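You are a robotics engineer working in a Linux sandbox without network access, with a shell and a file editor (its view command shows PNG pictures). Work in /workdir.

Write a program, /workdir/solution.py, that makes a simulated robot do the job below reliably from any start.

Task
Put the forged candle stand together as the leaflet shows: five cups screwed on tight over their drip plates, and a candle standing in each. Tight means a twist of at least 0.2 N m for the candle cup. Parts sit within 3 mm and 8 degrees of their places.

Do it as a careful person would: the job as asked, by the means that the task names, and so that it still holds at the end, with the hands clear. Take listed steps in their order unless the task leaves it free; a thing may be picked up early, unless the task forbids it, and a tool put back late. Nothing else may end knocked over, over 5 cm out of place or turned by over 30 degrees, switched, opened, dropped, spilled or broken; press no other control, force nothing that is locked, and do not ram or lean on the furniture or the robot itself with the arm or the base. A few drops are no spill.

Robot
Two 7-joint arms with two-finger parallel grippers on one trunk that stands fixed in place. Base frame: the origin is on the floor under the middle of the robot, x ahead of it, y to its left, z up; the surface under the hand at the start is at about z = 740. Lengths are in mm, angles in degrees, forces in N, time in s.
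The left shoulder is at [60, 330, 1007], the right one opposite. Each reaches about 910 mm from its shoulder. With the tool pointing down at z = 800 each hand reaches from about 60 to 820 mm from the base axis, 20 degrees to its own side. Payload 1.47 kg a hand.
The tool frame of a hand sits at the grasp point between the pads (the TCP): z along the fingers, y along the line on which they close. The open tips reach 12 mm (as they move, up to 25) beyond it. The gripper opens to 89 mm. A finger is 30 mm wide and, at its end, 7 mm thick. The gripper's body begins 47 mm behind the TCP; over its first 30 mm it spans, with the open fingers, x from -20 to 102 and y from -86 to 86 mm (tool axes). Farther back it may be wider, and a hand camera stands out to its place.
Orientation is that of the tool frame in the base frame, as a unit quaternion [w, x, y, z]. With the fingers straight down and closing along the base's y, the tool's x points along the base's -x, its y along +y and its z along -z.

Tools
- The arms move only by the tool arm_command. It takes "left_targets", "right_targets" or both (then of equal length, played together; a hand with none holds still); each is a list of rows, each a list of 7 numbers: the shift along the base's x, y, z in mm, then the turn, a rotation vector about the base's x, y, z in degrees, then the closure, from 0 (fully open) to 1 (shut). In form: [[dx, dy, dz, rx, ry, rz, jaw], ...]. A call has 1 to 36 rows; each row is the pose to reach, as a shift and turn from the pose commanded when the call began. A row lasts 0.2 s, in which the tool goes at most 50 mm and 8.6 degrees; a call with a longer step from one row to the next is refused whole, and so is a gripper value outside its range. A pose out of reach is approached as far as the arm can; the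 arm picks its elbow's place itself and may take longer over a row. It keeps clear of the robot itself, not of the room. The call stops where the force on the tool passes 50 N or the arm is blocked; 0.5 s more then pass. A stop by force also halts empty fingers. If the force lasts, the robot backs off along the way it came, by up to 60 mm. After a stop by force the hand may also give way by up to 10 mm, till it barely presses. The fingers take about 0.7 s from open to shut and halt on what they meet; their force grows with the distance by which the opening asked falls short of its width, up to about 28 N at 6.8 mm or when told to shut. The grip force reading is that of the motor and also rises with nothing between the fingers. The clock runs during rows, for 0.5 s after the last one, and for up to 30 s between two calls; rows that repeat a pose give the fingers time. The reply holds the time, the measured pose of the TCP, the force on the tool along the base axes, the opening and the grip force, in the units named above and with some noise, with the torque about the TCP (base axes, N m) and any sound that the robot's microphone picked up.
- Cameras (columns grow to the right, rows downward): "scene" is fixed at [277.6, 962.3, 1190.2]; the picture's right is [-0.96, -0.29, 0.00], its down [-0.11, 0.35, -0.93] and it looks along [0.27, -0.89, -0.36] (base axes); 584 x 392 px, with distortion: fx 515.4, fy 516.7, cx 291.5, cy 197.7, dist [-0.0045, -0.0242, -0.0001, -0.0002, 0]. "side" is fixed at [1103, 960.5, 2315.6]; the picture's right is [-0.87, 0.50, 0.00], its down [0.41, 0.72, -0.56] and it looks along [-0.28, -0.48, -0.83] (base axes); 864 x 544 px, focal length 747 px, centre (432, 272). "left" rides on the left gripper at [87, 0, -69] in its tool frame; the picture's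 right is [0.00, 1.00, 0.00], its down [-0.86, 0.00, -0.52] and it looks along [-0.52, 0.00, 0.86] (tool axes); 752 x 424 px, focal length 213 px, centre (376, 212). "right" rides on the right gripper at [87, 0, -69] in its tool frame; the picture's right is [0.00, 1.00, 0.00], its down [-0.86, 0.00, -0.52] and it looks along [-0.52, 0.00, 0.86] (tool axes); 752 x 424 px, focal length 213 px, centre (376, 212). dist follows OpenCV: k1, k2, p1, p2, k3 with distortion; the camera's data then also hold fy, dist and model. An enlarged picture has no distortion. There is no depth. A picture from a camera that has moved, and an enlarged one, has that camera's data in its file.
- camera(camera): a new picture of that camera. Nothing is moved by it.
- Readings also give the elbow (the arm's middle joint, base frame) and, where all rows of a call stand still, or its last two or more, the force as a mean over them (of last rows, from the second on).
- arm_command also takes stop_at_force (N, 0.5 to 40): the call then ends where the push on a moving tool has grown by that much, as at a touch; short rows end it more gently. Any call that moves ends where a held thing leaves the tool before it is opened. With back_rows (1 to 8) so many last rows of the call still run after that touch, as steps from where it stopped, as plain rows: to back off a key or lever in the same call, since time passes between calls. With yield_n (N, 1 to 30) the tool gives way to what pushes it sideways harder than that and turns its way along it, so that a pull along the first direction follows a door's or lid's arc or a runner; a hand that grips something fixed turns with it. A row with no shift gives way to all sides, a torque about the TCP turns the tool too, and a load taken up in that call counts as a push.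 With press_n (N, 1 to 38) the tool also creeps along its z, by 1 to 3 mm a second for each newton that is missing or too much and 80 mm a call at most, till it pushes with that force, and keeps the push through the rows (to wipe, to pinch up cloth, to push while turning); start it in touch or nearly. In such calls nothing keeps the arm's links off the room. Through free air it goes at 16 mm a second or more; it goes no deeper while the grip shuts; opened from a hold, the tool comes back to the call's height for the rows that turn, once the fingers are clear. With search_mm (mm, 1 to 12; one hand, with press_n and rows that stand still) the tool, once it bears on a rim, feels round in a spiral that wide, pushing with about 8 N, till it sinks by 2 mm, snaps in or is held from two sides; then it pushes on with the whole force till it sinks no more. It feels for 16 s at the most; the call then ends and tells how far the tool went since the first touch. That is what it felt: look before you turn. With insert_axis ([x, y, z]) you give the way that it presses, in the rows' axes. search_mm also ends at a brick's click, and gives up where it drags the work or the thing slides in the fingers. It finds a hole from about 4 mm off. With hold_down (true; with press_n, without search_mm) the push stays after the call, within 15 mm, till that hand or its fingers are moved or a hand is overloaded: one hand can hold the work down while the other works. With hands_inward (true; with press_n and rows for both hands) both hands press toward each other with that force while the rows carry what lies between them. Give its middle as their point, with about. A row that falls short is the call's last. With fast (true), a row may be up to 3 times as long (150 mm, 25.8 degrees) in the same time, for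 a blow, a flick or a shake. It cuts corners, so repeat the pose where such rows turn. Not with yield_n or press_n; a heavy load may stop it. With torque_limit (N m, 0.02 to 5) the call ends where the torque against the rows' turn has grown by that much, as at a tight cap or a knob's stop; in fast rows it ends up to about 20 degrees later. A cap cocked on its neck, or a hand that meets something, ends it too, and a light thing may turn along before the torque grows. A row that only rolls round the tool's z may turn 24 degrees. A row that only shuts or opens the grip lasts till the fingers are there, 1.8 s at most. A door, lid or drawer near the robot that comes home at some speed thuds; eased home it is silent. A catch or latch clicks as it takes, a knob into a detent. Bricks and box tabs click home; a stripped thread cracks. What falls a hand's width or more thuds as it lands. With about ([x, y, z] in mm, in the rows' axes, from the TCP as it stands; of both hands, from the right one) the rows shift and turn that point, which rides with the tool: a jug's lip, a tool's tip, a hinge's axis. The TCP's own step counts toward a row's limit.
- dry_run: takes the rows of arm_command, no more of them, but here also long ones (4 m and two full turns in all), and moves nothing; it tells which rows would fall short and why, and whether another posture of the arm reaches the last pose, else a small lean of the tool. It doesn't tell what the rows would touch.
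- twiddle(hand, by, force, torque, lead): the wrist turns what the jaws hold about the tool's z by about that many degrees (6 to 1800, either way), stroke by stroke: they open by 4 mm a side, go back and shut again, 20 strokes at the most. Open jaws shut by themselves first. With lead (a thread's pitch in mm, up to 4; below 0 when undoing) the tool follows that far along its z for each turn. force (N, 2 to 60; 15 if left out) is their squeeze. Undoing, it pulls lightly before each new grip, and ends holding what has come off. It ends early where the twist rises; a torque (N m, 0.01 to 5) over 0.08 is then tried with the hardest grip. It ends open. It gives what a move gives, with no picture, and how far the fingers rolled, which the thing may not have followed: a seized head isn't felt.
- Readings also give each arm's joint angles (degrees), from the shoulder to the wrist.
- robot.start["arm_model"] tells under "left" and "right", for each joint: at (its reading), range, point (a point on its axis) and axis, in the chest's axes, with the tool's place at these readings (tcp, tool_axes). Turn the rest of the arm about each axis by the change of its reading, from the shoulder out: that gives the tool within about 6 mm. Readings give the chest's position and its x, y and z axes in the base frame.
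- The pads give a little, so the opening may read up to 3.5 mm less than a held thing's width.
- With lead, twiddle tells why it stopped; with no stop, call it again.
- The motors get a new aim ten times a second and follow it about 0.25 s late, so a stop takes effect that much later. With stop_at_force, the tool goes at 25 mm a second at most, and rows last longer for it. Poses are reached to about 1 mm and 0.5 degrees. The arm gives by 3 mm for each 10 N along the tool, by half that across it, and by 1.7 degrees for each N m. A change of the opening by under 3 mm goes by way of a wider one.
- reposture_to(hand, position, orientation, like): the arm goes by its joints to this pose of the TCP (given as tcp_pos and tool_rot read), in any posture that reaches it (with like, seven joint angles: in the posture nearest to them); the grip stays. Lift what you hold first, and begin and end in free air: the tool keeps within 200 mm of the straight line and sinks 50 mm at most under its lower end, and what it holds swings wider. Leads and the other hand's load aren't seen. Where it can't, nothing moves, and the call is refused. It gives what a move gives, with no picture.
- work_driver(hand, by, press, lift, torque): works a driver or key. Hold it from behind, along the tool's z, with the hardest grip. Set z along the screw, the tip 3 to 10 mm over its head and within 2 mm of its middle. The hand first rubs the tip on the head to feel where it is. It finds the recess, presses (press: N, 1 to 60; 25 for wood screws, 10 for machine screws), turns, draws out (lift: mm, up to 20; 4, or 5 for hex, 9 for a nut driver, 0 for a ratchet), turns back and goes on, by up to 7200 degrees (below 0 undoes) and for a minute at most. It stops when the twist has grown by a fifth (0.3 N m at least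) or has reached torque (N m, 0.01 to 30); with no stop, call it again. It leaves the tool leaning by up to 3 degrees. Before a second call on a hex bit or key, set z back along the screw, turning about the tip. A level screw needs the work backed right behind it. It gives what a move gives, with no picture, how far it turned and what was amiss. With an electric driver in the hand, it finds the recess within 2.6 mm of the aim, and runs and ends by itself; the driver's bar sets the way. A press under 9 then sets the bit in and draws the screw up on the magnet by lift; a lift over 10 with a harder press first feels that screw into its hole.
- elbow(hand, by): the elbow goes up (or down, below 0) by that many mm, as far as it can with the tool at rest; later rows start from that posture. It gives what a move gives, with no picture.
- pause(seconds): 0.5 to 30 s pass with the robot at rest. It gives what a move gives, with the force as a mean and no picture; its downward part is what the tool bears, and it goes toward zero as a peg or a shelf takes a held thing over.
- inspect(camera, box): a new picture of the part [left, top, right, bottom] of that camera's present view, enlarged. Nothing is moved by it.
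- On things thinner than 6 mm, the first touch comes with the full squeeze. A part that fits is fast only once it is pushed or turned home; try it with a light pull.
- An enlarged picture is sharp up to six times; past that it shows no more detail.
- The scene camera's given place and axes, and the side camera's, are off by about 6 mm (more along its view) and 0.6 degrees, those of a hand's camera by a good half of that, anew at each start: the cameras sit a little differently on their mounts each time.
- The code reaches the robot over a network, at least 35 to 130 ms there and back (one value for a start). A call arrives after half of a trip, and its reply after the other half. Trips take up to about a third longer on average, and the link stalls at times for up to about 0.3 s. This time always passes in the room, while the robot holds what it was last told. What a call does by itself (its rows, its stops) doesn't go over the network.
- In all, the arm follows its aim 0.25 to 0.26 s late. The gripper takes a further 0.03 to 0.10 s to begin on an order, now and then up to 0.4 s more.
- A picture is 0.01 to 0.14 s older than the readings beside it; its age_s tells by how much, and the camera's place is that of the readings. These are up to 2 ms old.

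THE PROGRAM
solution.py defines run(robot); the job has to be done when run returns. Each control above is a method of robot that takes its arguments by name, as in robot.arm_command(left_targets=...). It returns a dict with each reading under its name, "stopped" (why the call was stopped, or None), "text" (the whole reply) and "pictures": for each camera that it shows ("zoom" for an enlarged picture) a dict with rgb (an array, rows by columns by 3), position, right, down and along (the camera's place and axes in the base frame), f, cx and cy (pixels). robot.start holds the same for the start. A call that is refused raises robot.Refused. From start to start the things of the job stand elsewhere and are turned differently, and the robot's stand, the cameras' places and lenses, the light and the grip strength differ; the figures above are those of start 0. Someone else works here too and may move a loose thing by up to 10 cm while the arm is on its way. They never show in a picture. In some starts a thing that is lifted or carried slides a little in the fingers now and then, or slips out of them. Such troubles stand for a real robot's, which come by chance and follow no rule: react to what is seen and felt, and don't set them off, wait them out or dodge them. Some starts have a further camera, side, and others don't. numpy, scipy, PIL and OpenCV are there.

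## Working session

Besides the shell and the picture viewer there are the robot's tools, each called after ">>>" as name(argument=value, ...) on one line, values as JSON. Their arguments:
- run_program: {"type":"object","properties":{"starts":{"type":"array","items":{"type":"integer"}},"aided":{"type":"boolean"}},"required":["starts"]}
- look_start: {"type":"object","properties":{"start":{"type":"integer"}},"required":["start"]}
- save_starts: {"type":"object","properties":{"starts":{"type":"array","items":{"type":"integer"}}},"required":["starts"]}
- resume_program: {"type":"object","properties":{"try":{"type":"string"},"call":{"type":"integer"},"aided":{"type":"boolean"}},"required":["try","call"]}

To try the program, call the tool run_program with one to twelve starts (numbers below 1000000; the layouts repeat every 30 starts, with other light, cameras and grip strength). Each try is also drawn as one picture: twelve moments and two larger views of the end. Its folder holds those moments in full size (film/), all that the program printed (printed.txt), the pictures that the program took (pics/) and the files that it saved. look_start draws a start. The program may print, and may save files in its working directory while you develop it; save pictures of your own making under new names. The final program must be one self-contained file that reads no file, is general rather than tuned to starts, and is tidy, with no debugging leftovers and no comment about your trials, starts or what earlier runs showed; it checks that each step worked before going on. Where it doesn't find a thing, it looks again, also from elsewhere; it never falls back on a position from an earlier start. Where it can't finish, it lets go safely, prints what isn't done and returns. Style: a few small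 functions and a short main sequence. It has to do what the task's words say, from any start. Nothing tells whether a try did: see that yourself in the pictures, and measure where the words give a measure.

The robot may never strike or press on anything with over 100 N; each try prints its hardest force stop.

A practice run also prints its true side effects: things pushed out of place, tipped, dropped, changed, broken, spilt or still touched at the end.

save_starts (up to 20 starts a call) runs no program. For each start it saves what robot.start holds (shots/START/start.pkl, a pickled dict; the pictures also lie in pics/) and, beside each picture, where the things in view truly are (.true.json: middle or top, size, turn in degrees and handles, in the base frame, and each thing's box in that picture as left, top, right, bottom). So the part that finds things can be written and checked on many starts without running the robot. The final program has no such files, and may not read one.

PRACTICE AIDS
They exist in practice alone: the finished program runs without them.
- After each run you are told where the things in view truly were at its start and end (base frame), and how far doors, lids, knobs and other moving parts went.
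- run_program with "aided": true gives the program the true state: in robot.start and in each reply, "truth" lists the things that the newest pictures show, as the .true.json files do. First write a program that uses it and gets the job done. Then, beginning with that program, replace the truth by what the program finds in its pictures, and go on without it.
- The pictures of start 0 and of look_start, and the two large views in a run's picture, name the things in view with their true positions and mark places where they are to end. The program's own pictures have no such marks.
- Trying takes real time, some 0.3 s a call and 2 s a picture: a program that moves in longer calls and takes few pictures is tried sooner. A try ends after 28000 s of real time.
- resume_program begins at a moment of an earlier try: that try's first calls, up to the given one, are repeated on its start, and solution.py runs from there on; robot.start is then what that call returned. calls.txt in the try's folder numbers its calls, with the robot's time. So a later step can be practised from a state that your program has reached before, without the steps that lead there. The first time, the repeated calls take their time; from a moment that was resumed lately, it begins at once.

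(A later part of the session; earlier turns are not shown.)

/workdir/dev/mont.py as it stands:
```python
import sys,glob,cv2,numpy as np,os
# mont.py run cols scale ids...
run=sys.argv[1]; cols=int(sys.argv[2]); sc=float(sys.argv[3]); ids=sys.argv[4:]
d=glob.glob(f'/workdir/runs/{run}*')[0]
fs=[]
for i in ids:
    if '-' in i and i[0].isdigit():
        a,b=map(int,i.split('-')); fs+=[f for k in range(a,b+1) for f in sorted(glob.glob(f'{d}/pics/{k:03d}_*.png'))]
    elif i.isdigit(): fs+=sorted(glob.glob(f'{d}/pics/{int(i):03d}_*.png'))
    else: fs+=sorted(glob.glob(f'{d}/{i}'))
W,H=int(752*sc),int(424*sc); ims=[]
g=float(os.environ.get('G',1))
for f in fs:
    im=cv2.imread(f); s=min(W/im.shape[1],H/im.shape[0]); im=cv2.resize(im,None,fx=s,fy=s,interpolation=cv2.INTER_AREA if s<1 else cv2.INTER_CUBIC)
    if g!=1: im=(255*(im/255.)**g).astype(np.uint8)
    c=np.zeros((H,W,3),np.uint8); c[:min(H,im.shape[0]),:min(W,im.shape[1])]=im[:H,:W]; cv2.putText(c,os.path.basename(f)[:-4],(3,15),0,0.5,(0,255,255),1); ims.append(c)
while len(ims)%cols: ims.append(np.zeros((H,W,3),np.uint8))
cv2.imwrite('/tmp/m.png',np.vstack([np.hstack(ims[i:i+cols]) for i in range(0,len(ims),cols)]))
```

```bash
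cd /workdir; ls runs; cut -c1-250 runs/011*/log.txt | sed 's/ff=[^ ]* //; s/stop=None//; s/q=\[[^]]*\]//' | grep -v 'n=1[0-9]'; G=0.7 python3 dev/mont.py 011 4 0.6 1-200
```

```text
003_start0
004_start0
005_start0
006_start0
007_start0
008_start1
008_start2
009_start0
010_start0
011_start0
[79.2] left home [711.8 278.2 959.6] [  3.  40.   3.  62.  -2.  79. -82.] 
[80.0] left grip 50 -> w=49.4 p=[710.7 277.7 959.7] F=[ 0.1 -0.4 -0.6] T=[-0.01 -0.01 -0.01] 
[82.0] left move n=3 to [771. 278. 840.] err [1.7 1.7 1.7] [ 0.17 -0.16 -0.  ] w=49.4 F=[ 0.2 -0.8  1.1] T=[0.02 0.03 0.04]   
   see long [([771.0, 278.0, 768.0], -87.0, 0, [740.0, 796.0], [274.0, 30.0, 56.0])]
[84.0] left move n=3 to [771. 278. 767.] err [-0.9 -0.8 -0.8] [ 0.08 -0.08 -0.  ] w=49.4 F=[0.2 0.  0.6] T=[0.02 0.01 0.02]   
[85.2] left grip 0 -> w=30.2 p=[770.2 277.2 766.5] F=[ 0.3  0.2 -0.2] T=[-0.03  0.    0.  ] 
[86.3] left move n=2 to [771. 278. 830.] err [ 0.  -0.1  1.9] [-0.32 -0.33 -0.  ] w=29.1 F=[0.3 0.4 1.1] T=[ 0.01  0.   -0.01]   
   weight [-0.14, -0.12, 0.15] [0.   0.04 0.02] 0.2
[88.1] left move n=4 to [711. 278. 990.] err [  55.4    0.6 -172.2] [-0.27  1.05 -0.  ] w=0.2 F=[-0.8  0.7 -4.9] T=[-0.03 -0.06  0.01]  stop=stopped in row 1 (left hand): the held thing left the tool; the
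[92.3] left move n=2 to [331. -32. 977.] err [0.7 0.6 0. ] [ 0.15  0.06 -0.13] w=0.2 F=[-0.7  0.2  0.4] T=[ 0.02 -0.01  0.01]   
   see long [([819.0, 280.0, 755.0], -88.0, 90, [740.0, 770.0], [274.0, 30.0, 56.0])]
[94.0] left move n=2 to [331. -32. 897.] err [ 1.  -0.1 67.7] [ 0.15  0.06 -0.13] w=0.2 F=[0.8 0.1 0.4] T=[-0.03  0.01  0.03]  stop=stopped in row 1 (left hand): the force on the tool changed by as much a
   see long [([819.0, 280.0, 755.0], -88.0, 90, [740.0, 770.0], [274.0, 30.0, 56.0])]
[95.2] left grip 50 -> w=50.6 p=[331.7 -31.9 964.9] F=[-0.8  0.4  1.2] T=[-0.02 -0.01  0.04] 
[96.2] left move n=2 to [ 331.  -32. 1020.] err [ 0.4  0.8 -1.4] [-0.11  0.04 -0.18] w=50.6 F=[0.3 0.6 0.3] T=[ 0.03  0.03 -0.04]   
   see long [([819.0, 280.0, 755.0], -88.0, 90, [740.0, 770.0], [274.0, 30.0, 56.0])]
[98.2] left home [450.9  70.3 960.3] [ 23.   0.  10. 118.   0.  62. -12.] 
[99.8] left grip 50 -> w=50.6 p=[450.6  71.3 960.4] F=[-0.8  0.   0.3] T=[-0.03  0.02  0.04] 
[101.0] left move n=3 to [511.  71. 840.] err [ 0.5 -0.9 -0.2] [ 0.11 -0.04  0.33] w=50.6 F=[ 0.5 -0.3  1. ] T=[0.01 0.   0.01]   
   see collar [([511.0, 71.0, 753.0], -136.0, 0, [740.0, 766.0], [33.0, 33.0, 26.0])]
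[102.3] left move n=3 to [511.  71. 767.] err [-0.6  0.3 -0.6] [-0.15 -0.06 -0.18] w=50.6 F=[0.2 0.1 0.8] T=[-0.01 -0.04  0.  ]   
[103.8] left grip 0 -> w=33.3 p=[510.3  71.4 766.6] F=[-1.   0.1 -0.1] T=[-0.01 -0.02  0.  ] 
[104.9] left move n=2 to [511.  71. 830.] err [-0.1 -0.7  0.3] [ 0.45  0.19 -0.18] w=33.3 F=[-0.8  0.  -0.9] T=[-0.02  0.01  0.02]   
   weight [0.09, -0.09, -1.49] [ 0.04 -0.01  0.02] 33.3
[107.4] left move n=4 to [451.  71. 990.] err [ 1.   0.4 -0.8] [0.04 0.11 0.33] w=33.3 F=[-0.2 -0.4 -1.9] T=[ 0.02  0.02 -0.03]   
[109.0] left move n=4 to [ 331.  -32. 1010.] err [ 0.  -0.5  0. ] [-0.36  0.03 -0.18] w=33.3 F=[ 0.1 -0.3 -1.2] T=[-0.01  0.03  0.01]   
[109.8] left move n=1 to [331. -32. 977.] err [-0.8  0.4  1.2] [ 0.    0.   -0.18] w=33.3 F=[-0.6 -0.4 -2. ] T=[-0.01  0.01  0.03]   
   see collar [([331.0, -32.0, 963.0], -136.0, 0, [950.0, 976.0], [33.0, 33.0, 26.0])]
[112.0] left move n=2 to [331. -32. 897.] err [ 0.   0.6 50.2] [ 0.    0.   -0.03] w=32.9 F=[-0.2 -0.1 -2.2] T=[-0.01 -0.01 -0.03]  stop=stopped in row 1 (left hand): the force on the tool changed by as m
   see collar [([332.0, -32.0, 934.0], -135.0, 3, [920.0, 948.0], [33.0, 33.0, 26.0])]
[113.1] left grip 50 -> w=50.5 p=[331.2 -31.5 947.5] F=[0.2 0.6 0.1] T=[ 0.02 -0.01 -0.01] 
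[114.1] left move n=2 to [ 331.  -32. 1020.] err [0.1 1.2 0.6] [-0.04 -0.11 -0.03] w=50.5 F=[-0.5  0.6 -0.2] T=[0.01 0.01 0.01]   
   see collar [([329.0, -30.0, 839.0], -134.0, 0, [826.0, 852.0], [33.0, 33.0, 26.0])]
[117.8] left home [618.8 439.4 961. ] [-14.  19.   3.  93.  -1.  67. -99.] 
[119.4] left grip 50 -> w=50.5 p=[618.8 439.5 960.9] F=[ 0.1 -0.1  0.7] T=[ 0.    0.01 -0.01] 
[120.9] left move n=4 to [679. 440. 840.] err [ 0.6  0.5 -1.9] [-0.08  0.08 -0.27] w=50.5 F=[0.1 0.1 0.1] T=[ 0.01 -0.01 -0.03]   
   see short [([679.0, 440.0, 765.0], 91.0, 0, [740.0, 790.0], [200.0, 30.0, 50.0])]
[122.2] left move n=3 to [679. 440. 767.] err [-0.3  0.1  1.5] [-0.08  0.24  0.13] w=50.5 F=[-0.5  0.  -0.1] T=[-0.04 -0.01 -0.01]   
[123.4] left grip 0 -> w=30.4 p=[678.2 440.1 767.9] F=[ 0.4 -0.2 -0.1] T=[ 0.06 -0.02 -0.05] 
[124.3] left move n=2 to [679. 440. 830.] err [-0.3  0.7  0.3] [0.   0.   0.13] w=30.4 F=[-0.2 -0.2 -2.8] T=[-0.03 -0.02  0.01]   
   weight [0.07, 0.03, -3.2] [ 0.04 -0.01 -0.03] 30.4
[127.0] left move n=4 to [619. 440. 990.] err [ 1.  -0.5 -0.8] [ 0.08  0.08 -0.35] w=30.4 F=[-0.4  0.4 -2.2] T=[-0.01  0.    0.04]   
[131.7] left move n=1 to [331. -32. 977.] err [-0.7 -0.1 -0.3] [ 0.07 -0.47 -0.33] w=30.4 F=[ 0.9  0.1 -2.8] T=[0.02 0.03 0.  ]   
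   see short [([331.0, -32.0, 974.0], -135.0, 0, [948.0, 999.0], [200.0, 30.0, 50.0])]
[134.0] left move n=2 to [331. -32. 897.] err [-1.   0.6 50.3] [ 0.13 -0.32  0.03] w=30.4 F=[ 1.1 -0.1 -3.1] T=[ 0.02 -0.03 -0.02]  stop=stopped in row 1 (left hand): the force on the tool changed by as m
   see short [([330.0, -31.0, 944.0], -135.0, 0, [919.0, 970.0], [200.0, 30.0, 50.0])]
[135.1] left grip 50 -> w=49.3 p=[331.3 -31.9 947.3] F=[ 0.3 -0.4  0.5] T=[0.04 0.02 0.04] 
[136.1] left move n=2 to [ 331.  -32. 1020.] err [ 0.  -0.1  0.2] [0.02 0.26 0.13] w=49.3 F=[ 0.5 -0.2 -1. ] T=[ 0.01  0.01 -0.02]   
   see short [([333.0, -33.0, 937.0], -135.0, 12, [910.0, 965.0], [200.0, 30.0, 50.0])]
[138.6] left home [628.6 252.5 960.5] [ 7. 20.  1. 91. -0. 68.  8.] 
[139.4] left grip 50 -> w=49.3 p=[628.1 252.1 960. ] F=[-0.8  0.4 -0.1] T=[ 0.02  0.04 -0.01] 
[140.6] left move n=3 to [688. 252. 840.] err [1.  0.6 1.1] [-0.23 -0.23 -0.23] w=49.3 F=[1.3 0.4 0.9] T=[0.01 0.06 0.  ]   
   see spindle [([688.0, 252.0, 763.0], 15.0, 0, [740.0, 786.0], [24.0, 24.0, 46.0])]
[141.7] left move n=2 to [688. 252. 790.] err [-0.8 -1.  -1.6] [ 0.11  0.34 -0.23] w=49.3 F=[-0.2 -0.8  0.5] T=[-0.01 -0.02  0.01]   
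[142.8] left grip 0 -> w=26.1 p=[686.9 251.1 788.2] F=[0.5 0.  0.3] T=[ 0.01 -0.03  0.03] 
[143.7] left move n=1 to [688. 252. 830.] err [-0.2  0.2  0. ] [ 0.11 -0.11  0.34] w=26.1 F=[-1.1 -1.  -0.1] T=[-0.01  0.03  0.  ]   
   weight [-0.1, -0.22, -0.69] [-0.01  0.    0.01] 26.1
[146.8] left move n=4 to [628. 252. 990.] err [-0.1 -1.1  2.1] [ 0.   -0.57 -0.23] w=0.2 F=[-0.2 -0.2 -0.1] T=[-0.01 -0.02  0.01]  stop=stopped in row 4 (left hand): the held thing left the tool; the commanded p
   see spindle [([670.0, 252.0, 763.0], -7.0, 0, [740.0, 786.0], [24.0, 24.0, 46.0])]
[153.4] left move n=2 to [331. -32. 915.] err [ 0.1  1.2 49.6] [ 0.11 -0.04 -0.03] w=0.2 F=[-0.3  0.4  1. ] T=[ 0.03 -0.02  0.  ]  stop=stopped in row 2 (left hand): the force on the tool changed by as mu
   see spindle [([670.0, 252.0, 763.0], -7.0, 0, [740.0, 786.0], [24.0, 24.0, 46.0])]
[155.4] left grip 50 -> w=50.2 p=[330.1 -31.  964.9] F=[ 0.3  0.1 -0.7] T=[ 0.   -0.02  0.01] 
[156.4] left move n=2 to [ 331.  -32. 1020.] err [ 0.6 -0.3 -0.6] [ 0.11 -0.04 -0.03] w=50.2 F=[ 0.6 -0.1  0.6] T=[ 0.   -0.02  0.  ]   
   see spindle [([670.0, 252.0, 763.0], -7.0, 0, [740.0, 786.0], [24.0, 24.0, 46.0])]
   see foot [([330.0, -30.0, 840.0], -45.0, 0, [740.0, 940.0], [160.0, 160.0, 201.0])]
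[159.0] left home [ 401.1  398.4 1029.7] [-11. -25.  -0. 131.  -0.  74. -11.] 
[160.9] right home [ 449.7 -251.  1029.8] [ 11. -16.   0. 123.   0.  73.  11.] 
[162.7] right move n=6 to [450. -20. 900.] err [ 2.2 -2.2  3.8] [0.54 0.26 0.04] w=89.0 F=[ 1.9 -9.6  8.3] T=[0.68 0.49 0.5 ]   
[165.3] right move n=6 to [ 450. -250. 1030.] err [-1.4  3.4 -2.5] [-0.57  0.23  0.57] w=89.0 F=[-0.3  0.1 -0.8] T=[ 0.   -0.05  0.01]   
```

View /tmp/m.png

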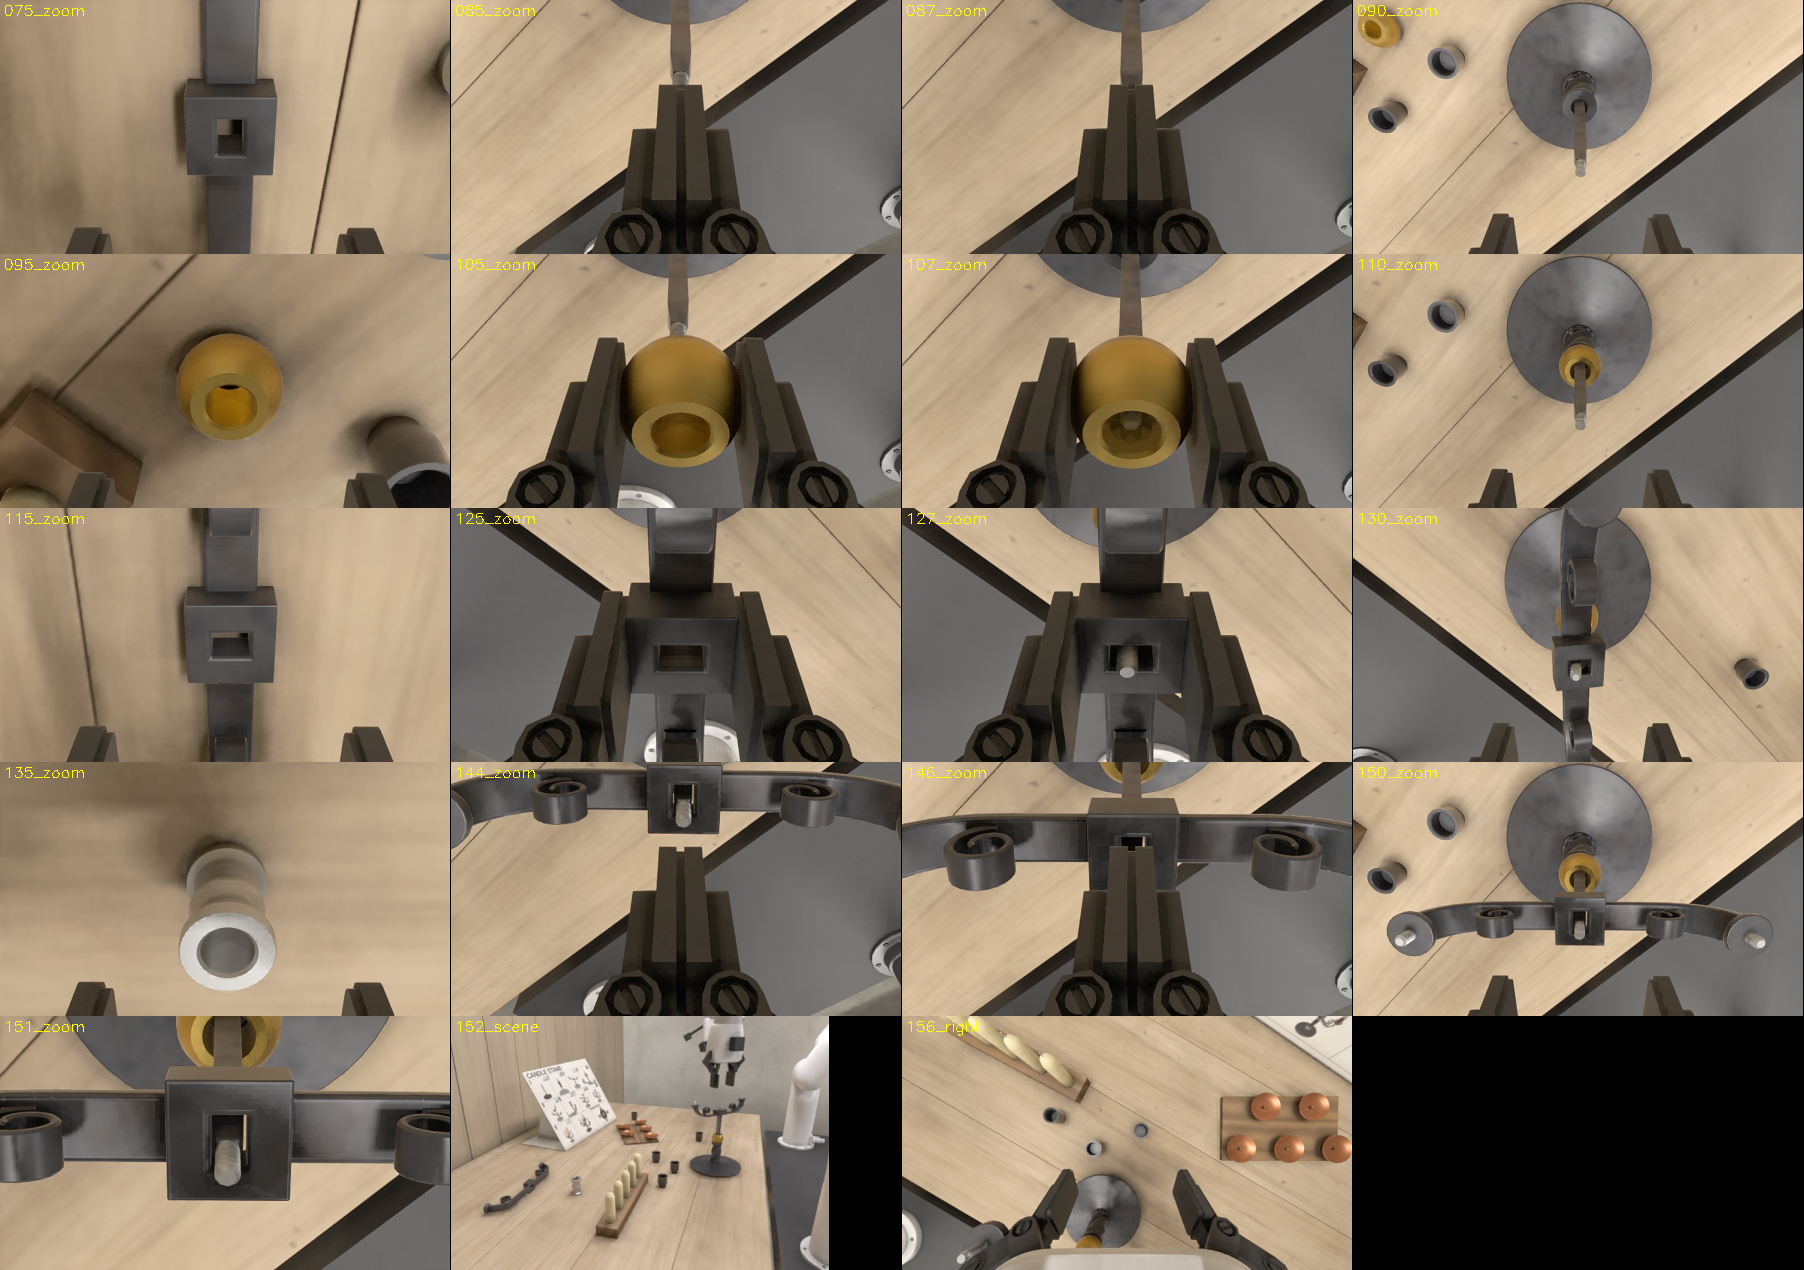

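```bash
cd /workdir; ls; ls dev runs; cat dev/base.py; cat dev/data.py; cat solution.py
```

```text
dev
pics
runs
shots
solution.py
start0
dev:
__pycache__
base.py
cal.py
data.py
mont.py

runs:
003_start0
004_start0
005_start0
006_start0
007_start0
008_start1
008_start2
009_start0
010_start0
011_start0
import numpy as np, cv2, pickle
from scipy.spatial.transform import Rotation as Rot
SH={'left':np.array([60.,330,1007]),'right':np.array([60.,-330,1007])}
def ori(yaw,tilt=0.):
    """tool down, camera side toward yaw; tilt>0 points fingers toward yaw (camera on top)"""
    return (Rot.from_euler('z',yaw,degrees=True)*Rot.from_euler('y',-tilt,degrees=True)).as_matrix()@np.diag([1.,-1,-1])
def quat(q): return Rot.from_quat([q[1],q[2],q[3],q[0]]).as_matrix()
class Arm:
    def __init__(s,robot,side):
        s.robot=robot; s.side=side; s.read(robot.start); s.jaw=1-s.width/89 if s.width>88 else 1.0; s.jaw=max(0,s.jaw)
        s.cp=s.p.copy(); s.cR=s.R.copy()
    def read(s,r):
        k=s.side+'_'
        s.r=r; s.p=np.array(r[k+'tcp_pos']); s.R=quat(r[k+'tool_rot']); s.width=r[k+'grip_width']; s.F=np.array(r[k+'contact_force']); s.T=np.array(r[k+'wrist_torque']); s.q=np.array(r[k+'joint angles']); s.ff=r[k+'finger_force']
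    def call(s,rows,**kw):
        r=s.robot.arm_command(**{s.side+'_targets':[[float(v) for v in x] for x in rows]},**kw); s.read(r); return r
    def move(s,p=None,R=None,jaw=None,step=45,turn=8,via=None,hold=0,fromcmd=False,**kw):
        p0,R0=(s.cp,s.cR) if fromcmd else (s.p,s.R)
        p=p0 if p is None else np.array(p,float); R=R0 if R is None else R
        if jaw is not None: s.jaw=jaw
        rv=Rot.from_matrix(R@R0.T).as_rotvec(degrees=True); a=np.linalg.norm(rv)
        if via and rv[2]*via<0: rv=rv/a*(a-360); a=360-a
        n=int(max(1,np.ceil(np.linalg.norm(p-p0)/step),np.ceil(a/turn)))
        rows=[[*((p-p0)*k/n),*(rv*k/n),s.jaw] for k in range(1,n+1)]
        rows+=rows[-1:]*hold
        r=s.call(rows,**kw); s.cp,s.cR=p,R
        e=s.p-p; ea=Rot.from_matrix(s.R@R.T).as_rotvec(degrees=True)
        print(f"[{r['clock']:.1f}] {s.side} move n={n} to {np.round(p,1)} err {np.round(e,2)} {np.round(ea,2)} w={s.width} ff={s.ff} F={s.F} T={s.T} q={np.round(s.q)} stop={r['stopped']}", extra(r))
        return r
    def grip(s,w,**kw):
        s.jaw=float(np.clip(1-w/89,0,1)); r=s.call([[0,0,0,0,0,0,s.jaw]],**kw)
        print(f"[{r['clock']:.1f}] {s.side} grip {w} -> w={s.width} ff={s.ff} p={s.p} F={s.F} T={s.T}",extra(r)); return r
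def extra(r):
    return ' | '.join(l for l in r['text'].split('\n') if not l.startswith(('left_','right_','chest','clock')) and 'joints allow' not in l)
CAMP=np.array([87.,0,-69]); CAMR=np.array([[0,1,0],[-.8557,0,-.5175],[-.5175,0,.8557]])
def zoom(robot,arm,X,half,cam=None):
    """enlarged picture round point X with half-height half mm"""
    d=CAMR@(arm.R.T@(np.array(X,float)-arm.p)-CAMP); u=376+213.3*d[0]/d[2]; v=212+213.3*d[1]/d[2]
    h=max(35.5,213.3*half/d[2]*1.1); w=h*752/424
    u=np.clip(u,w,752-w); v=np.clip(v,h,424-h)
    return robot.inspect(camera=arm.side,box=[int(u-w),int(v-h),int(u+w),int(v+h)])['pictures']['zoom']
def home(A,p,yaw,tilt=0):
    sg=1 if A.side=='left' else -1
    az=np.degrees(np.arctan2(p[1]-330*sg,p[0]-60)); rel=(yaw-az+180)%360-180
    q=Rot.from_matrix(ori(yaw,tilt)).as_quat()
    r=A.robot.reposture_to(hand=A.side,position=[float(v) for v in p],orientation=[float(v) for v in q[[3,0,1,2]]],like=[float(v) for v in(-sg*az,0,0,115,0,60,sg*rel)])
    A.read(r); A.cp=np.array(p,float); A.cR=ori(yaw,tilt); print(f"[{r['clock']:.1f}] {A.side} home",A.p,A.q.round(),extra(r)); return r
def weigh(A):
    r=A.robot.pause(seconds=0.5); A.read(r); print('   weight',r[A.side+'_mean force'],A.T,A.width); 
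def tr(r,name):
    return [(t['centre'],t['yaw'],t['tilt'],t['foot_top_z'],t['size']) for t in r['truth'] if name in t['name']]
def see(A,X,half,name=''):
    d=CAMR@(A.R.T@(np.array(X,float)-A.p)-CAMP); u=376+213.3*d[0]/d[2]; v=212+213.3*d[1]/d[2]
    h=max(35.5,213.3*half/d[2]*1.1); w=h*752/424
    u=np.clip(u,w,752-w); v=np.clip(v,h,424-h)
    r=A.robot.inspect(camera=A.side,box=[int(u-w),int(v-h),int(u+w),int(v+h)])
    print('   see',name,tr(r,name)); return r
import json,glob,pickle,os
import numpy as np, cv2
def truth(s):
    th={}
    for f in sorted(glob.glob(f'/workdir/shots/{s}/pics/*.true.json')):
        for t in json.load(open(f))['things']:
            th[(t['name'],tuple(t['centre']))]=t
    return [th[k] for k in sorted(th)]
def start(s):
    return pickle.load(open(f'/workdir/shots/{s}/start.pkl','rb'))
def project(p,X):
    d=np.asarray(X,float)-p['position']
    z=d@p['along']; x=d@p['right']/z; y=d@p['down']/z
    if 'dist' in p:
        k1,k2,p1,p2,k3=p['dist']; r2=x*x+y*y; g=1+k1*r2+k2*r2*r2+k3*r2**3
        x,y=x*g+2*p1*x*y+p2*(r2+2*x*x),y*g+p1*(r2+2*y*y)+2*p2*x*y
    return np.stack([p['f']*x+p['cx'],p.get('fy',p['f'])*y+p['cy']],-1),z
def ortho(p,z=740,x0=150,x1=1250,y0=-800,y1=800,res=2):
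    xs=np.arange(x1,x0,-res); ys=np.arange(y1,y0,-res)
    X=np.stack(list(np.meshgrid(xs,ys,indexing='ij'))+[np.full((len(xs),len(ys)),z)],-1)
    uv,zz=project(p,X); uv[zz<1]=-5
    return cv2.remap(p['rgb'],uv[...,0].astype('f4'),uv[...,1].astype('f4'),cv2.INTER_LINEAR)
import sys,os,time; sys.path.insert(0,'/workdir/dev')
from base import *
import io,contextlib
def run(robot):
  with open('log.txt','w') as f, contextlib.redirect_stdout(f):
    L=Arm(robot,'left'); R=Arm(robot,'right'); L.jaw=.5; R.jaw=0
    P=np.array([331,-32.])
    for name,xy,yaw,z,put,zend in (('long',(771,278),-87,767,-45,897),('collar',(511,71),-45,767,-45,897),('short',(679,440),-89,767,45,897),('spindle',(688,252),0,790,-45,915)):
        home(L,[xy[0]-60,xy[1],960],yaw); L.grip(50)
        L.move([*xy,840],ori(yaw)); see(L,[*xy,750],40,name)
        L.move([*xy,z],ori(yaw),step=30); L.grip(0)
        L.move([*xy,830],ori(yaw)); weigh(L)
        L.move([xy[0]-60,xy[1],990],ori(yaw)); L.move([*P,1010],ori(put)); L.move([*P,z-740+950],ori(put)); see(L,L.p-[0,0,20],35,name)
        L.move([*P,zend],ori(put),stop_at_force=6); see(L,L.p-[0,0,20],35,name); L.grip(50); L.move([*P,1020],ori(put)); see(L,[*P,880],85,name)
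    see(L,[*P,930],25,'foot')
    robot.camera(camera='scene')
    home(L,[400,400,1030],0)
    home(R,[450,-250,1030],0)
    R.move([450,-20,900],ori(30,30)); robot.camera(camera='right')
    R.move([450,-250,1030],ori(0))
```

```bash
cd /workdir; cat dev/cal.py; cat dev/mont.py; ls shots/0 shots/0/pics; cat shots/0/pics/*side*.true.json | head -c 5000
```

```text
import sys; sys.path.insert(0,'/workdir/dev')
from data import *
from scipy.optimize import least_squares
from scipy.spatial.transform import Rotation as Rot
from scipy.ndimage import map_coordinates
import time,itertools
def pose(p,m):
    A=np.array([p['right'],p['down'],p['along']]).T
    return p['position']+A@m[:3], A@Rot.from_rotvec(m[3:6]/200).as_matrix()
def rays(p,m,uv):
    c,A=pose(p,m); d=np.c_[(uv-[p['cx'],p['cy']]+OFF)/p['f'],np.ones(len(uv))]@A.T
    return c,d/np.linalg.norm(d,axis=1)[:,None]
OFF=0.5
def sift_cal(pics):
    sift=cv2.SIFT_create(contrastThreshold=0.012,enable_precise_upscale=True); F=[]
    for p in pics:
        g=cv2.cvtColor(p['rgb'],cv2.COLOR_RGB2GRAY); mask=np.full(g.shape,255,'u1'); mask[235:,60:690]=0
        k,d=sift.detectAndCompute(g,mask); F.append((np.array([x.pt for x in k]),d))
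    M=[]
    for i,j in itertools.combinations(range(len(pics)),2):
        ms=[a for a,b in cv2.BFMatcher().knnMatch(F[i][1],F[j][1],2) if a.distance<0.8*b.distance]
        if ms: M.append((pics[i],pics[j],F[i][0][[a.queryIdx for a in ms]],F[j][0][[a.trainIdx for a in ms]]))
    def res(m):
        o=[]
        for p,q,u,v in M:
            c,d=rays(p,m,u); e,f=rays(q,m,v); n=np.cross(d,f); n/=np.linalg.norm(n,axis=1)[:,None]
            o.append(n@(c-e))
        return np.concatenate(o)
    m=np.zeros(6)
    for sc in (5,1.5,.5): m=least_squares(res,m,loss='arctan',f_scale=sc).x
    r=res(m); return m,(abs(r)<1).sum(),np.median(abs(r[abs(r)<2]))
def proj(p,m,X):
    c,A=pose(p,m); d=(X-c)@A
    return d[...,:2]/np.maximum(d[...,2:],1)*p['f']+[p['cx']-OFF,p['cy']-OFF]
def wood(p):
    l=np.log(cv2.GaussianBlur(p['rgb'].astype('f4'),(0,0),0.8)+4)
    ref=np.median(l[40:230:4,200:550:4].reshape(-1,3),0); d=l-ref
    ok=(abs(d[...,0]-d[...,2])<.16)&(abs(d[...,0]-d[...,1])<.07)&(abs(d[...,1])<.6)
    ok=cv2.morphologyEx(ok.astype('u1'),cv2.MORPH_CLOSE,np.ones((3,3)))
    ok[365:]=0
    return cv2.erode(ok,np.ones((9,9)),borderValue=0)
def direct_cal(pics,side,verbose=False):
    sg=1 if side=='left' else -1
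    X=np.stack(np.meshgrid(np.arange(230,900,1.5),sg*np.arange(-200,600,1.5),[740.],indexing='ij'),-1)[:,:,0]
    G=[np.log(p['rgb'].astype('f4').mean(2)+4) for p in pics]; W=[wood(p).astype('f4') for p in pics]
    def views(m,s,ws=None):
        out=[];wo=[]
        for k,(p,g,w) in enumerate(zip(pics,G,W)):
            uv=proj(p,m,X+[0,0,m[6]]).astype('f4')
            if ws is None: wk=cv2.remap(w,uv,None,0)*(np.linalg.norm(X-p['position'],axis=-1)<520)
            else: wk=ws[k]
            wk=wk.astype('f4'); o=cv2.remap(g,uv,None,cv2.INTER_LINEAR)*wk
            b=lambda s:cv2.GaussianBlur(o,(0,0),s)/(cv2.GaussianBlur(wk,(0,0),s)+1e-4)
            out.append(b(s)-b(2.5*s)); wo.append(wk)
        out=np.array(out); wo=np.array(wo)
        return ((out-(out*wo).sum(0)/(wo.sum(0)+1e-6))*wo)[:,::2,::2].ravel(),wo
    m=np.zeros(7)
    for s in (4,4,3,2,2,1.2,1.2,1.2):
        r,ws=views(m,s); h=0.25*s
        J=np.array([(views(m+h*e,s,ws)[0]-views(m-h*e,s,ws)[0])/(2*h) for e in np.eye(7)]).T
        sc=3*np.median(abs(r[r!=0])); w=1/(1+(r/sc)**2)
        m=m-1.3*np.linalg.solve(J.T@(J*w[:,None]),J.T@(w*r))
        if verbose: print(s,m.round(2),sc)
    return m
if __name__=='__main__':
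  for f in sorted(glob.glob('/workdir/runs/*/survey.pkl')):
    S=pickle.load(open(f,'rb'))
    for side in('left','right'):
        t=time.time(); m,n,e=sift_cal(S[side]); print(f[-24:-11],side,m.round(2),n,round(e,2),round(time.time()-t,1))
        t=time.time(); m=direct_cal(S[side],side,True); print('        direct',m.round(2),round(time.time()-t,1))
        print(np.array([p['R'].T@(p['position']-p['tcp']) for p in S[side]]).round(1).T)
import sys,glob,cv2,numpy as np,os
# mont.py run cols scale ids...
run=sys.argv[1]; cols=int(sys.argv[2]); sc=float(sys.argv[3]); ids=sys.argv[4:]
d=glob.glob(f'/workdir/runs/{run}*')[0]
fs=[]
for i in ids:
    if '-' in i and i[0].isdigit():
        a,b=map(int,i.split('-')); fs+=[f for k in range(a,b+1) for f in sorted(glob.glob(f'{d}/pics/{k:03d}_*.png'))]
    elif i.isdigit(): fs+=sorted(glob.glob(f'{d}/pics/{int(i):03d}_*.png'))
    else: fs+=sorted(glob.glob(f'{d}/{i}'))
W,H=int(752*sc),int(424*sc); ims=[]
g=float(os.environ.get('G',1))
for f in fs:
    im=cv2.imread(f); s=min(W/im.shape[1],H/im.shape[0]); im=cv2.resize(im,None,fx=s,fy=s,interpolation=cv2.INTER_AREA if s<1 else cv2.INTER_CUBIC)
    if g!=1: im=(255*(im/255.)**g).astype(np.uint8)
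    c=np.zeros((H,W,3),np.uint8); c[:min(H,im.shape[0]),:min(W,im.shape[1])]=im[:H,:W]; cv2.putText(c,os.path.basename(f)[:-4],(3,15),0,0.5,(0,255,255),1); ims.append(c)
while len(ims)%cols: ims.append(np.zeros((H,W,3),np.uint8))
cv2.imwrite('/tmp/m.png',np.vstack([np.hstack(ims[i:i+cols]) for i in range(0,len(ims),cols)]))
shots/0:
pics
start.pkl

shots/0/pics:
000_left.json
000_left.png
000_left.true.json
000_right.json
000_right.png
000_right.true.json
000_scene.json
000_scene.png
000_scene.true.json
000_side.json
000_side.png
000_side.true.json
{"time_s": 0.0, "things": [{"name": "candle stand foot", "centre": [687.0, 2.0, 840.0], "size": [160.0, 160.0, 201.0], "yaw": -68.0, "tilt": 0, "foot_top_z": [740.0, 940.0], "box": [352, 226, 416, 301]}, {"name": "twisted sleeve", "centre": [898.0, 204.0, 771.0], "size": [30.0, 30.0, 62.0], "yaw": 28.0, "tilt": 0, "foot_top_z": [740.0, 802.0], "box": [335, 357, 351, 381]}, {"name": "long scrolled arm", "centre": [771.0, 278.0, 768.0], "size": [274.0, 30.0, 56.0], "yaw": -87.0, "tilt": 0, "foot_top_z": [740.0, 796.0], "box": [374, 322, 443, 416]}, {"name": "brass collar", "centre": [511.0, 71.0, 753.0], "size": [33.0, 33.0, 26.0], "yaw": -136.0, "tilt": 0, "foot_top_z": [740.0, 766.0], "box": [451, 255, 465, 269]}, {"name": "short scrolled arm", "centre": [679.0, 440.0, 765.0], "size": [200.0, 30.0, 50.0], "yaw": 91.0, "tilt": 0, "foot_top_z": [740.0, 790.0], "box": [453, 371, 508, 446]}, {"name": "bright spindle", "centre": [688.0, 252.0, 763.0], "size": [24.0, 24.0, 46.0], "yaw": 15.0, "tilt": 0, "foot_top_z": [740.0, 786.0], "box": [427, 337, 440, 356]}, {"name": "drip plate", "centre": [585.0, -196.0, 760.0], "size": [50.0, 50.0, 8.0], "yaw": -60.0, "tilt": 0, "foot_top_z": [756.0, 764.0], "box": [372, 192, 393, 208]}, {"name":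 "candle", "centre": [521.0, 377.0, 791.0], "size": [21.0, 21.0, 92.0], "yaw": -88.0, "tilt": 0, "foot_top_z": [745.0, 837.0], "box": [518, 339, 530, 361]}, {"name": "drip plate", "centre": [631.0, -274.0, 760.0], "size": [50.0, 50.0, 8.0], "yaw": -60.0, "tilt": 0, "foot_top_z": [756.0, 764.0], "box": [344, 179, 364, 195]}, {"name": "candle", "centre": [523.0, 321.0, 791.0], "size": [21.0, 21.0, 92.0], "yaw": -88.0, "tilt": 0, "foot_top_z": [745.0, 837.0], "box": [504, 321, 516, 342]}, {"name": "drip plate", "centre": [676.0, -351.0, 760.0], "size": [50.0, 50.0, 8.0], "yaw": -60.0, "tilt": 0, "foot_top_z": [756.0, 764.0], "box": [317, 166, 336, 182]}, {"name": "candle", "centre": [525.0, 265.0, 791.0], "size": [21.0, 21.0, 92.0], "yaw": -88.0, "tilt": 0, "foot_top_z": [745.0, 837.0], "box": [490, 303, 502, 325]}, {"name": "drip plate", "centre": [677.0, -195.0, 760.0], "size": [50.0, 50.0, 8.0], "yaw": -60.0, "tilt": 0, "foot_top_z": [756.0, 764.0], "box": [342, 206, 362, 222]}, {"name": "candle", "centre": [527.0, 209.0, 791.0], "size": [21.0, 21.0, 92.0], "yaw": -88.0, "tilt": 0, "foot_top_z": [745.0, 837.0], "box": [477, 286, 488, 307]}, {"name": "drip plate", "centre": [722.0, -272.0, 760.0], "size": [50.0, 50.0, 8.0], "yaw": -60.0, "tilt": 0, "foot_top_z": [756.0, 764.0], "box": [313, 192, 334, 208]}, {"name": "candle", "centre": [529.0, 153.0, 791.0], "size": [21.0, 21.0, 92.0], "yaw": -88.0, "tilt": 0, "foot_top_z": [745.0, 837.0], "box": [465, 269, 475, 291]}]}
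```

View /workdir/start0/pics/000_scene.png

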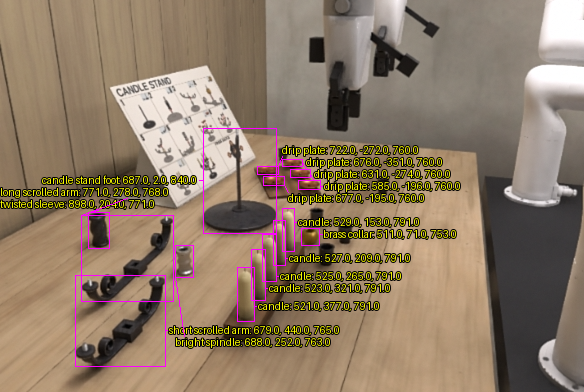

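View /workdir/start0/pics/000_side.png

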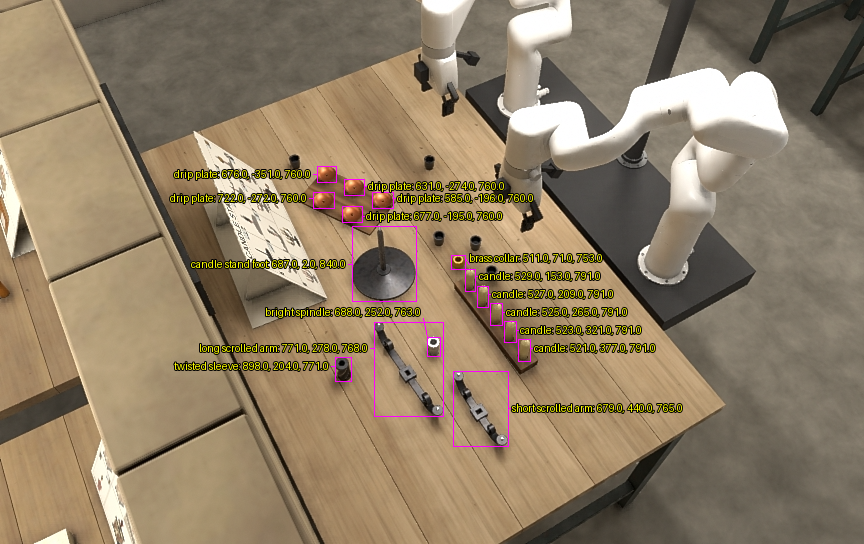

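```bash
cd /workdir; ls runs/011_start0/pics | grep png | tr '\n' ' '; ls -la --time-style=full-iso runs/008_start1 runs/008_start2 | head -40; G=0.7 python3 dev/mont.py 011 3 0.6 0-100; python3 -c "
import cv2;print(cv2.imread('/tmp/m.png').shape)"
```

```text
075_zoom.png 085_zoom.png 087_zoom.png 090_zoom.png 095_zoom.png 105_zoom.png 107_zoom.png 110_zoom.png 115_zoom.png 125_zoom.png 127_zoom.png 130_zoom.png 135_zoom.png 144_zoom.png 146_zoom.png 150_zoom.png 151_zoom.png 152_scene.png 156_right.png runs/008_start1:
total 22268
drwxr-xr-x  4 agent agent     4096 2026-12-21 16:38:14.372815570 +0000 .
drwxr-xr-x 12 agent agent     4096 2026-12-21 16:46:49.880833337 +0000 ..
-rw-r--r--  1 agent agent      801 1970-01-01 00:00:00.000000000 +0000 calls.txt
drwxr-xr-x  2 agent agent     4096 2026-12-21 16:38:14.360815570 +0000 film
-rw-r--r--  1 agent agent  1526663 1970-01-01 00:00:00.000000000 +0000 film.png
drwxr-xr-x  2 agent agent     4096 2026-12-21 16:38:04.465573953 +0000 pics
-rw-r--r--  1 agent agent     4352 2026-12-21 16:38:06.280815291 +0000 printed.txt
-rw-r--r--  1 agent agent     1045 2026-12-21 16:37:03.741570126 +0000 solution.py
-rw-r--r--  1 agent agent 21238783 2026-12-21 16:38:06.348815294 +0000 survey.pkl

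runs/008_start2:
total 22324
drwxr-xr-x  4 agent agent     4096 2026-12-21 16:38:17.728815686 +0000 .
drwxr-xr-x 12 agent agent     4096 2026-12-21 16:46:49.880833337 +0000 ..
-rw-r--r--  1 agent agent      801 1970-01-01 00:00:00.000000000 +0000 calls.txt
drwxr-xr-x  2 agent agent     4096 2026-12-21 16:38:17.716815686 +0000 film
-rw-r--r--  1 agent agent  1584069 1970-01-01 00:00:00.000000000 +0000 film.png
drwxr-xr-x  2 agent agent     4096 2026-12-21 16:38:07.610548859 +0000 pics
-rw-r--r--  1 agent agent     4344 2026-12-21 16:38:09.577111215 +0000 printed.txt
-rw-r--r--  1 agent agent     1045 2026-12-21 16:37:05.890571879 +0000 solution.py
-rw-r--r--  1 agent agent 21238783 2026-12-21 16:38:09.600815406 +0000 survey.pkl
(508, 1353, 3)
```

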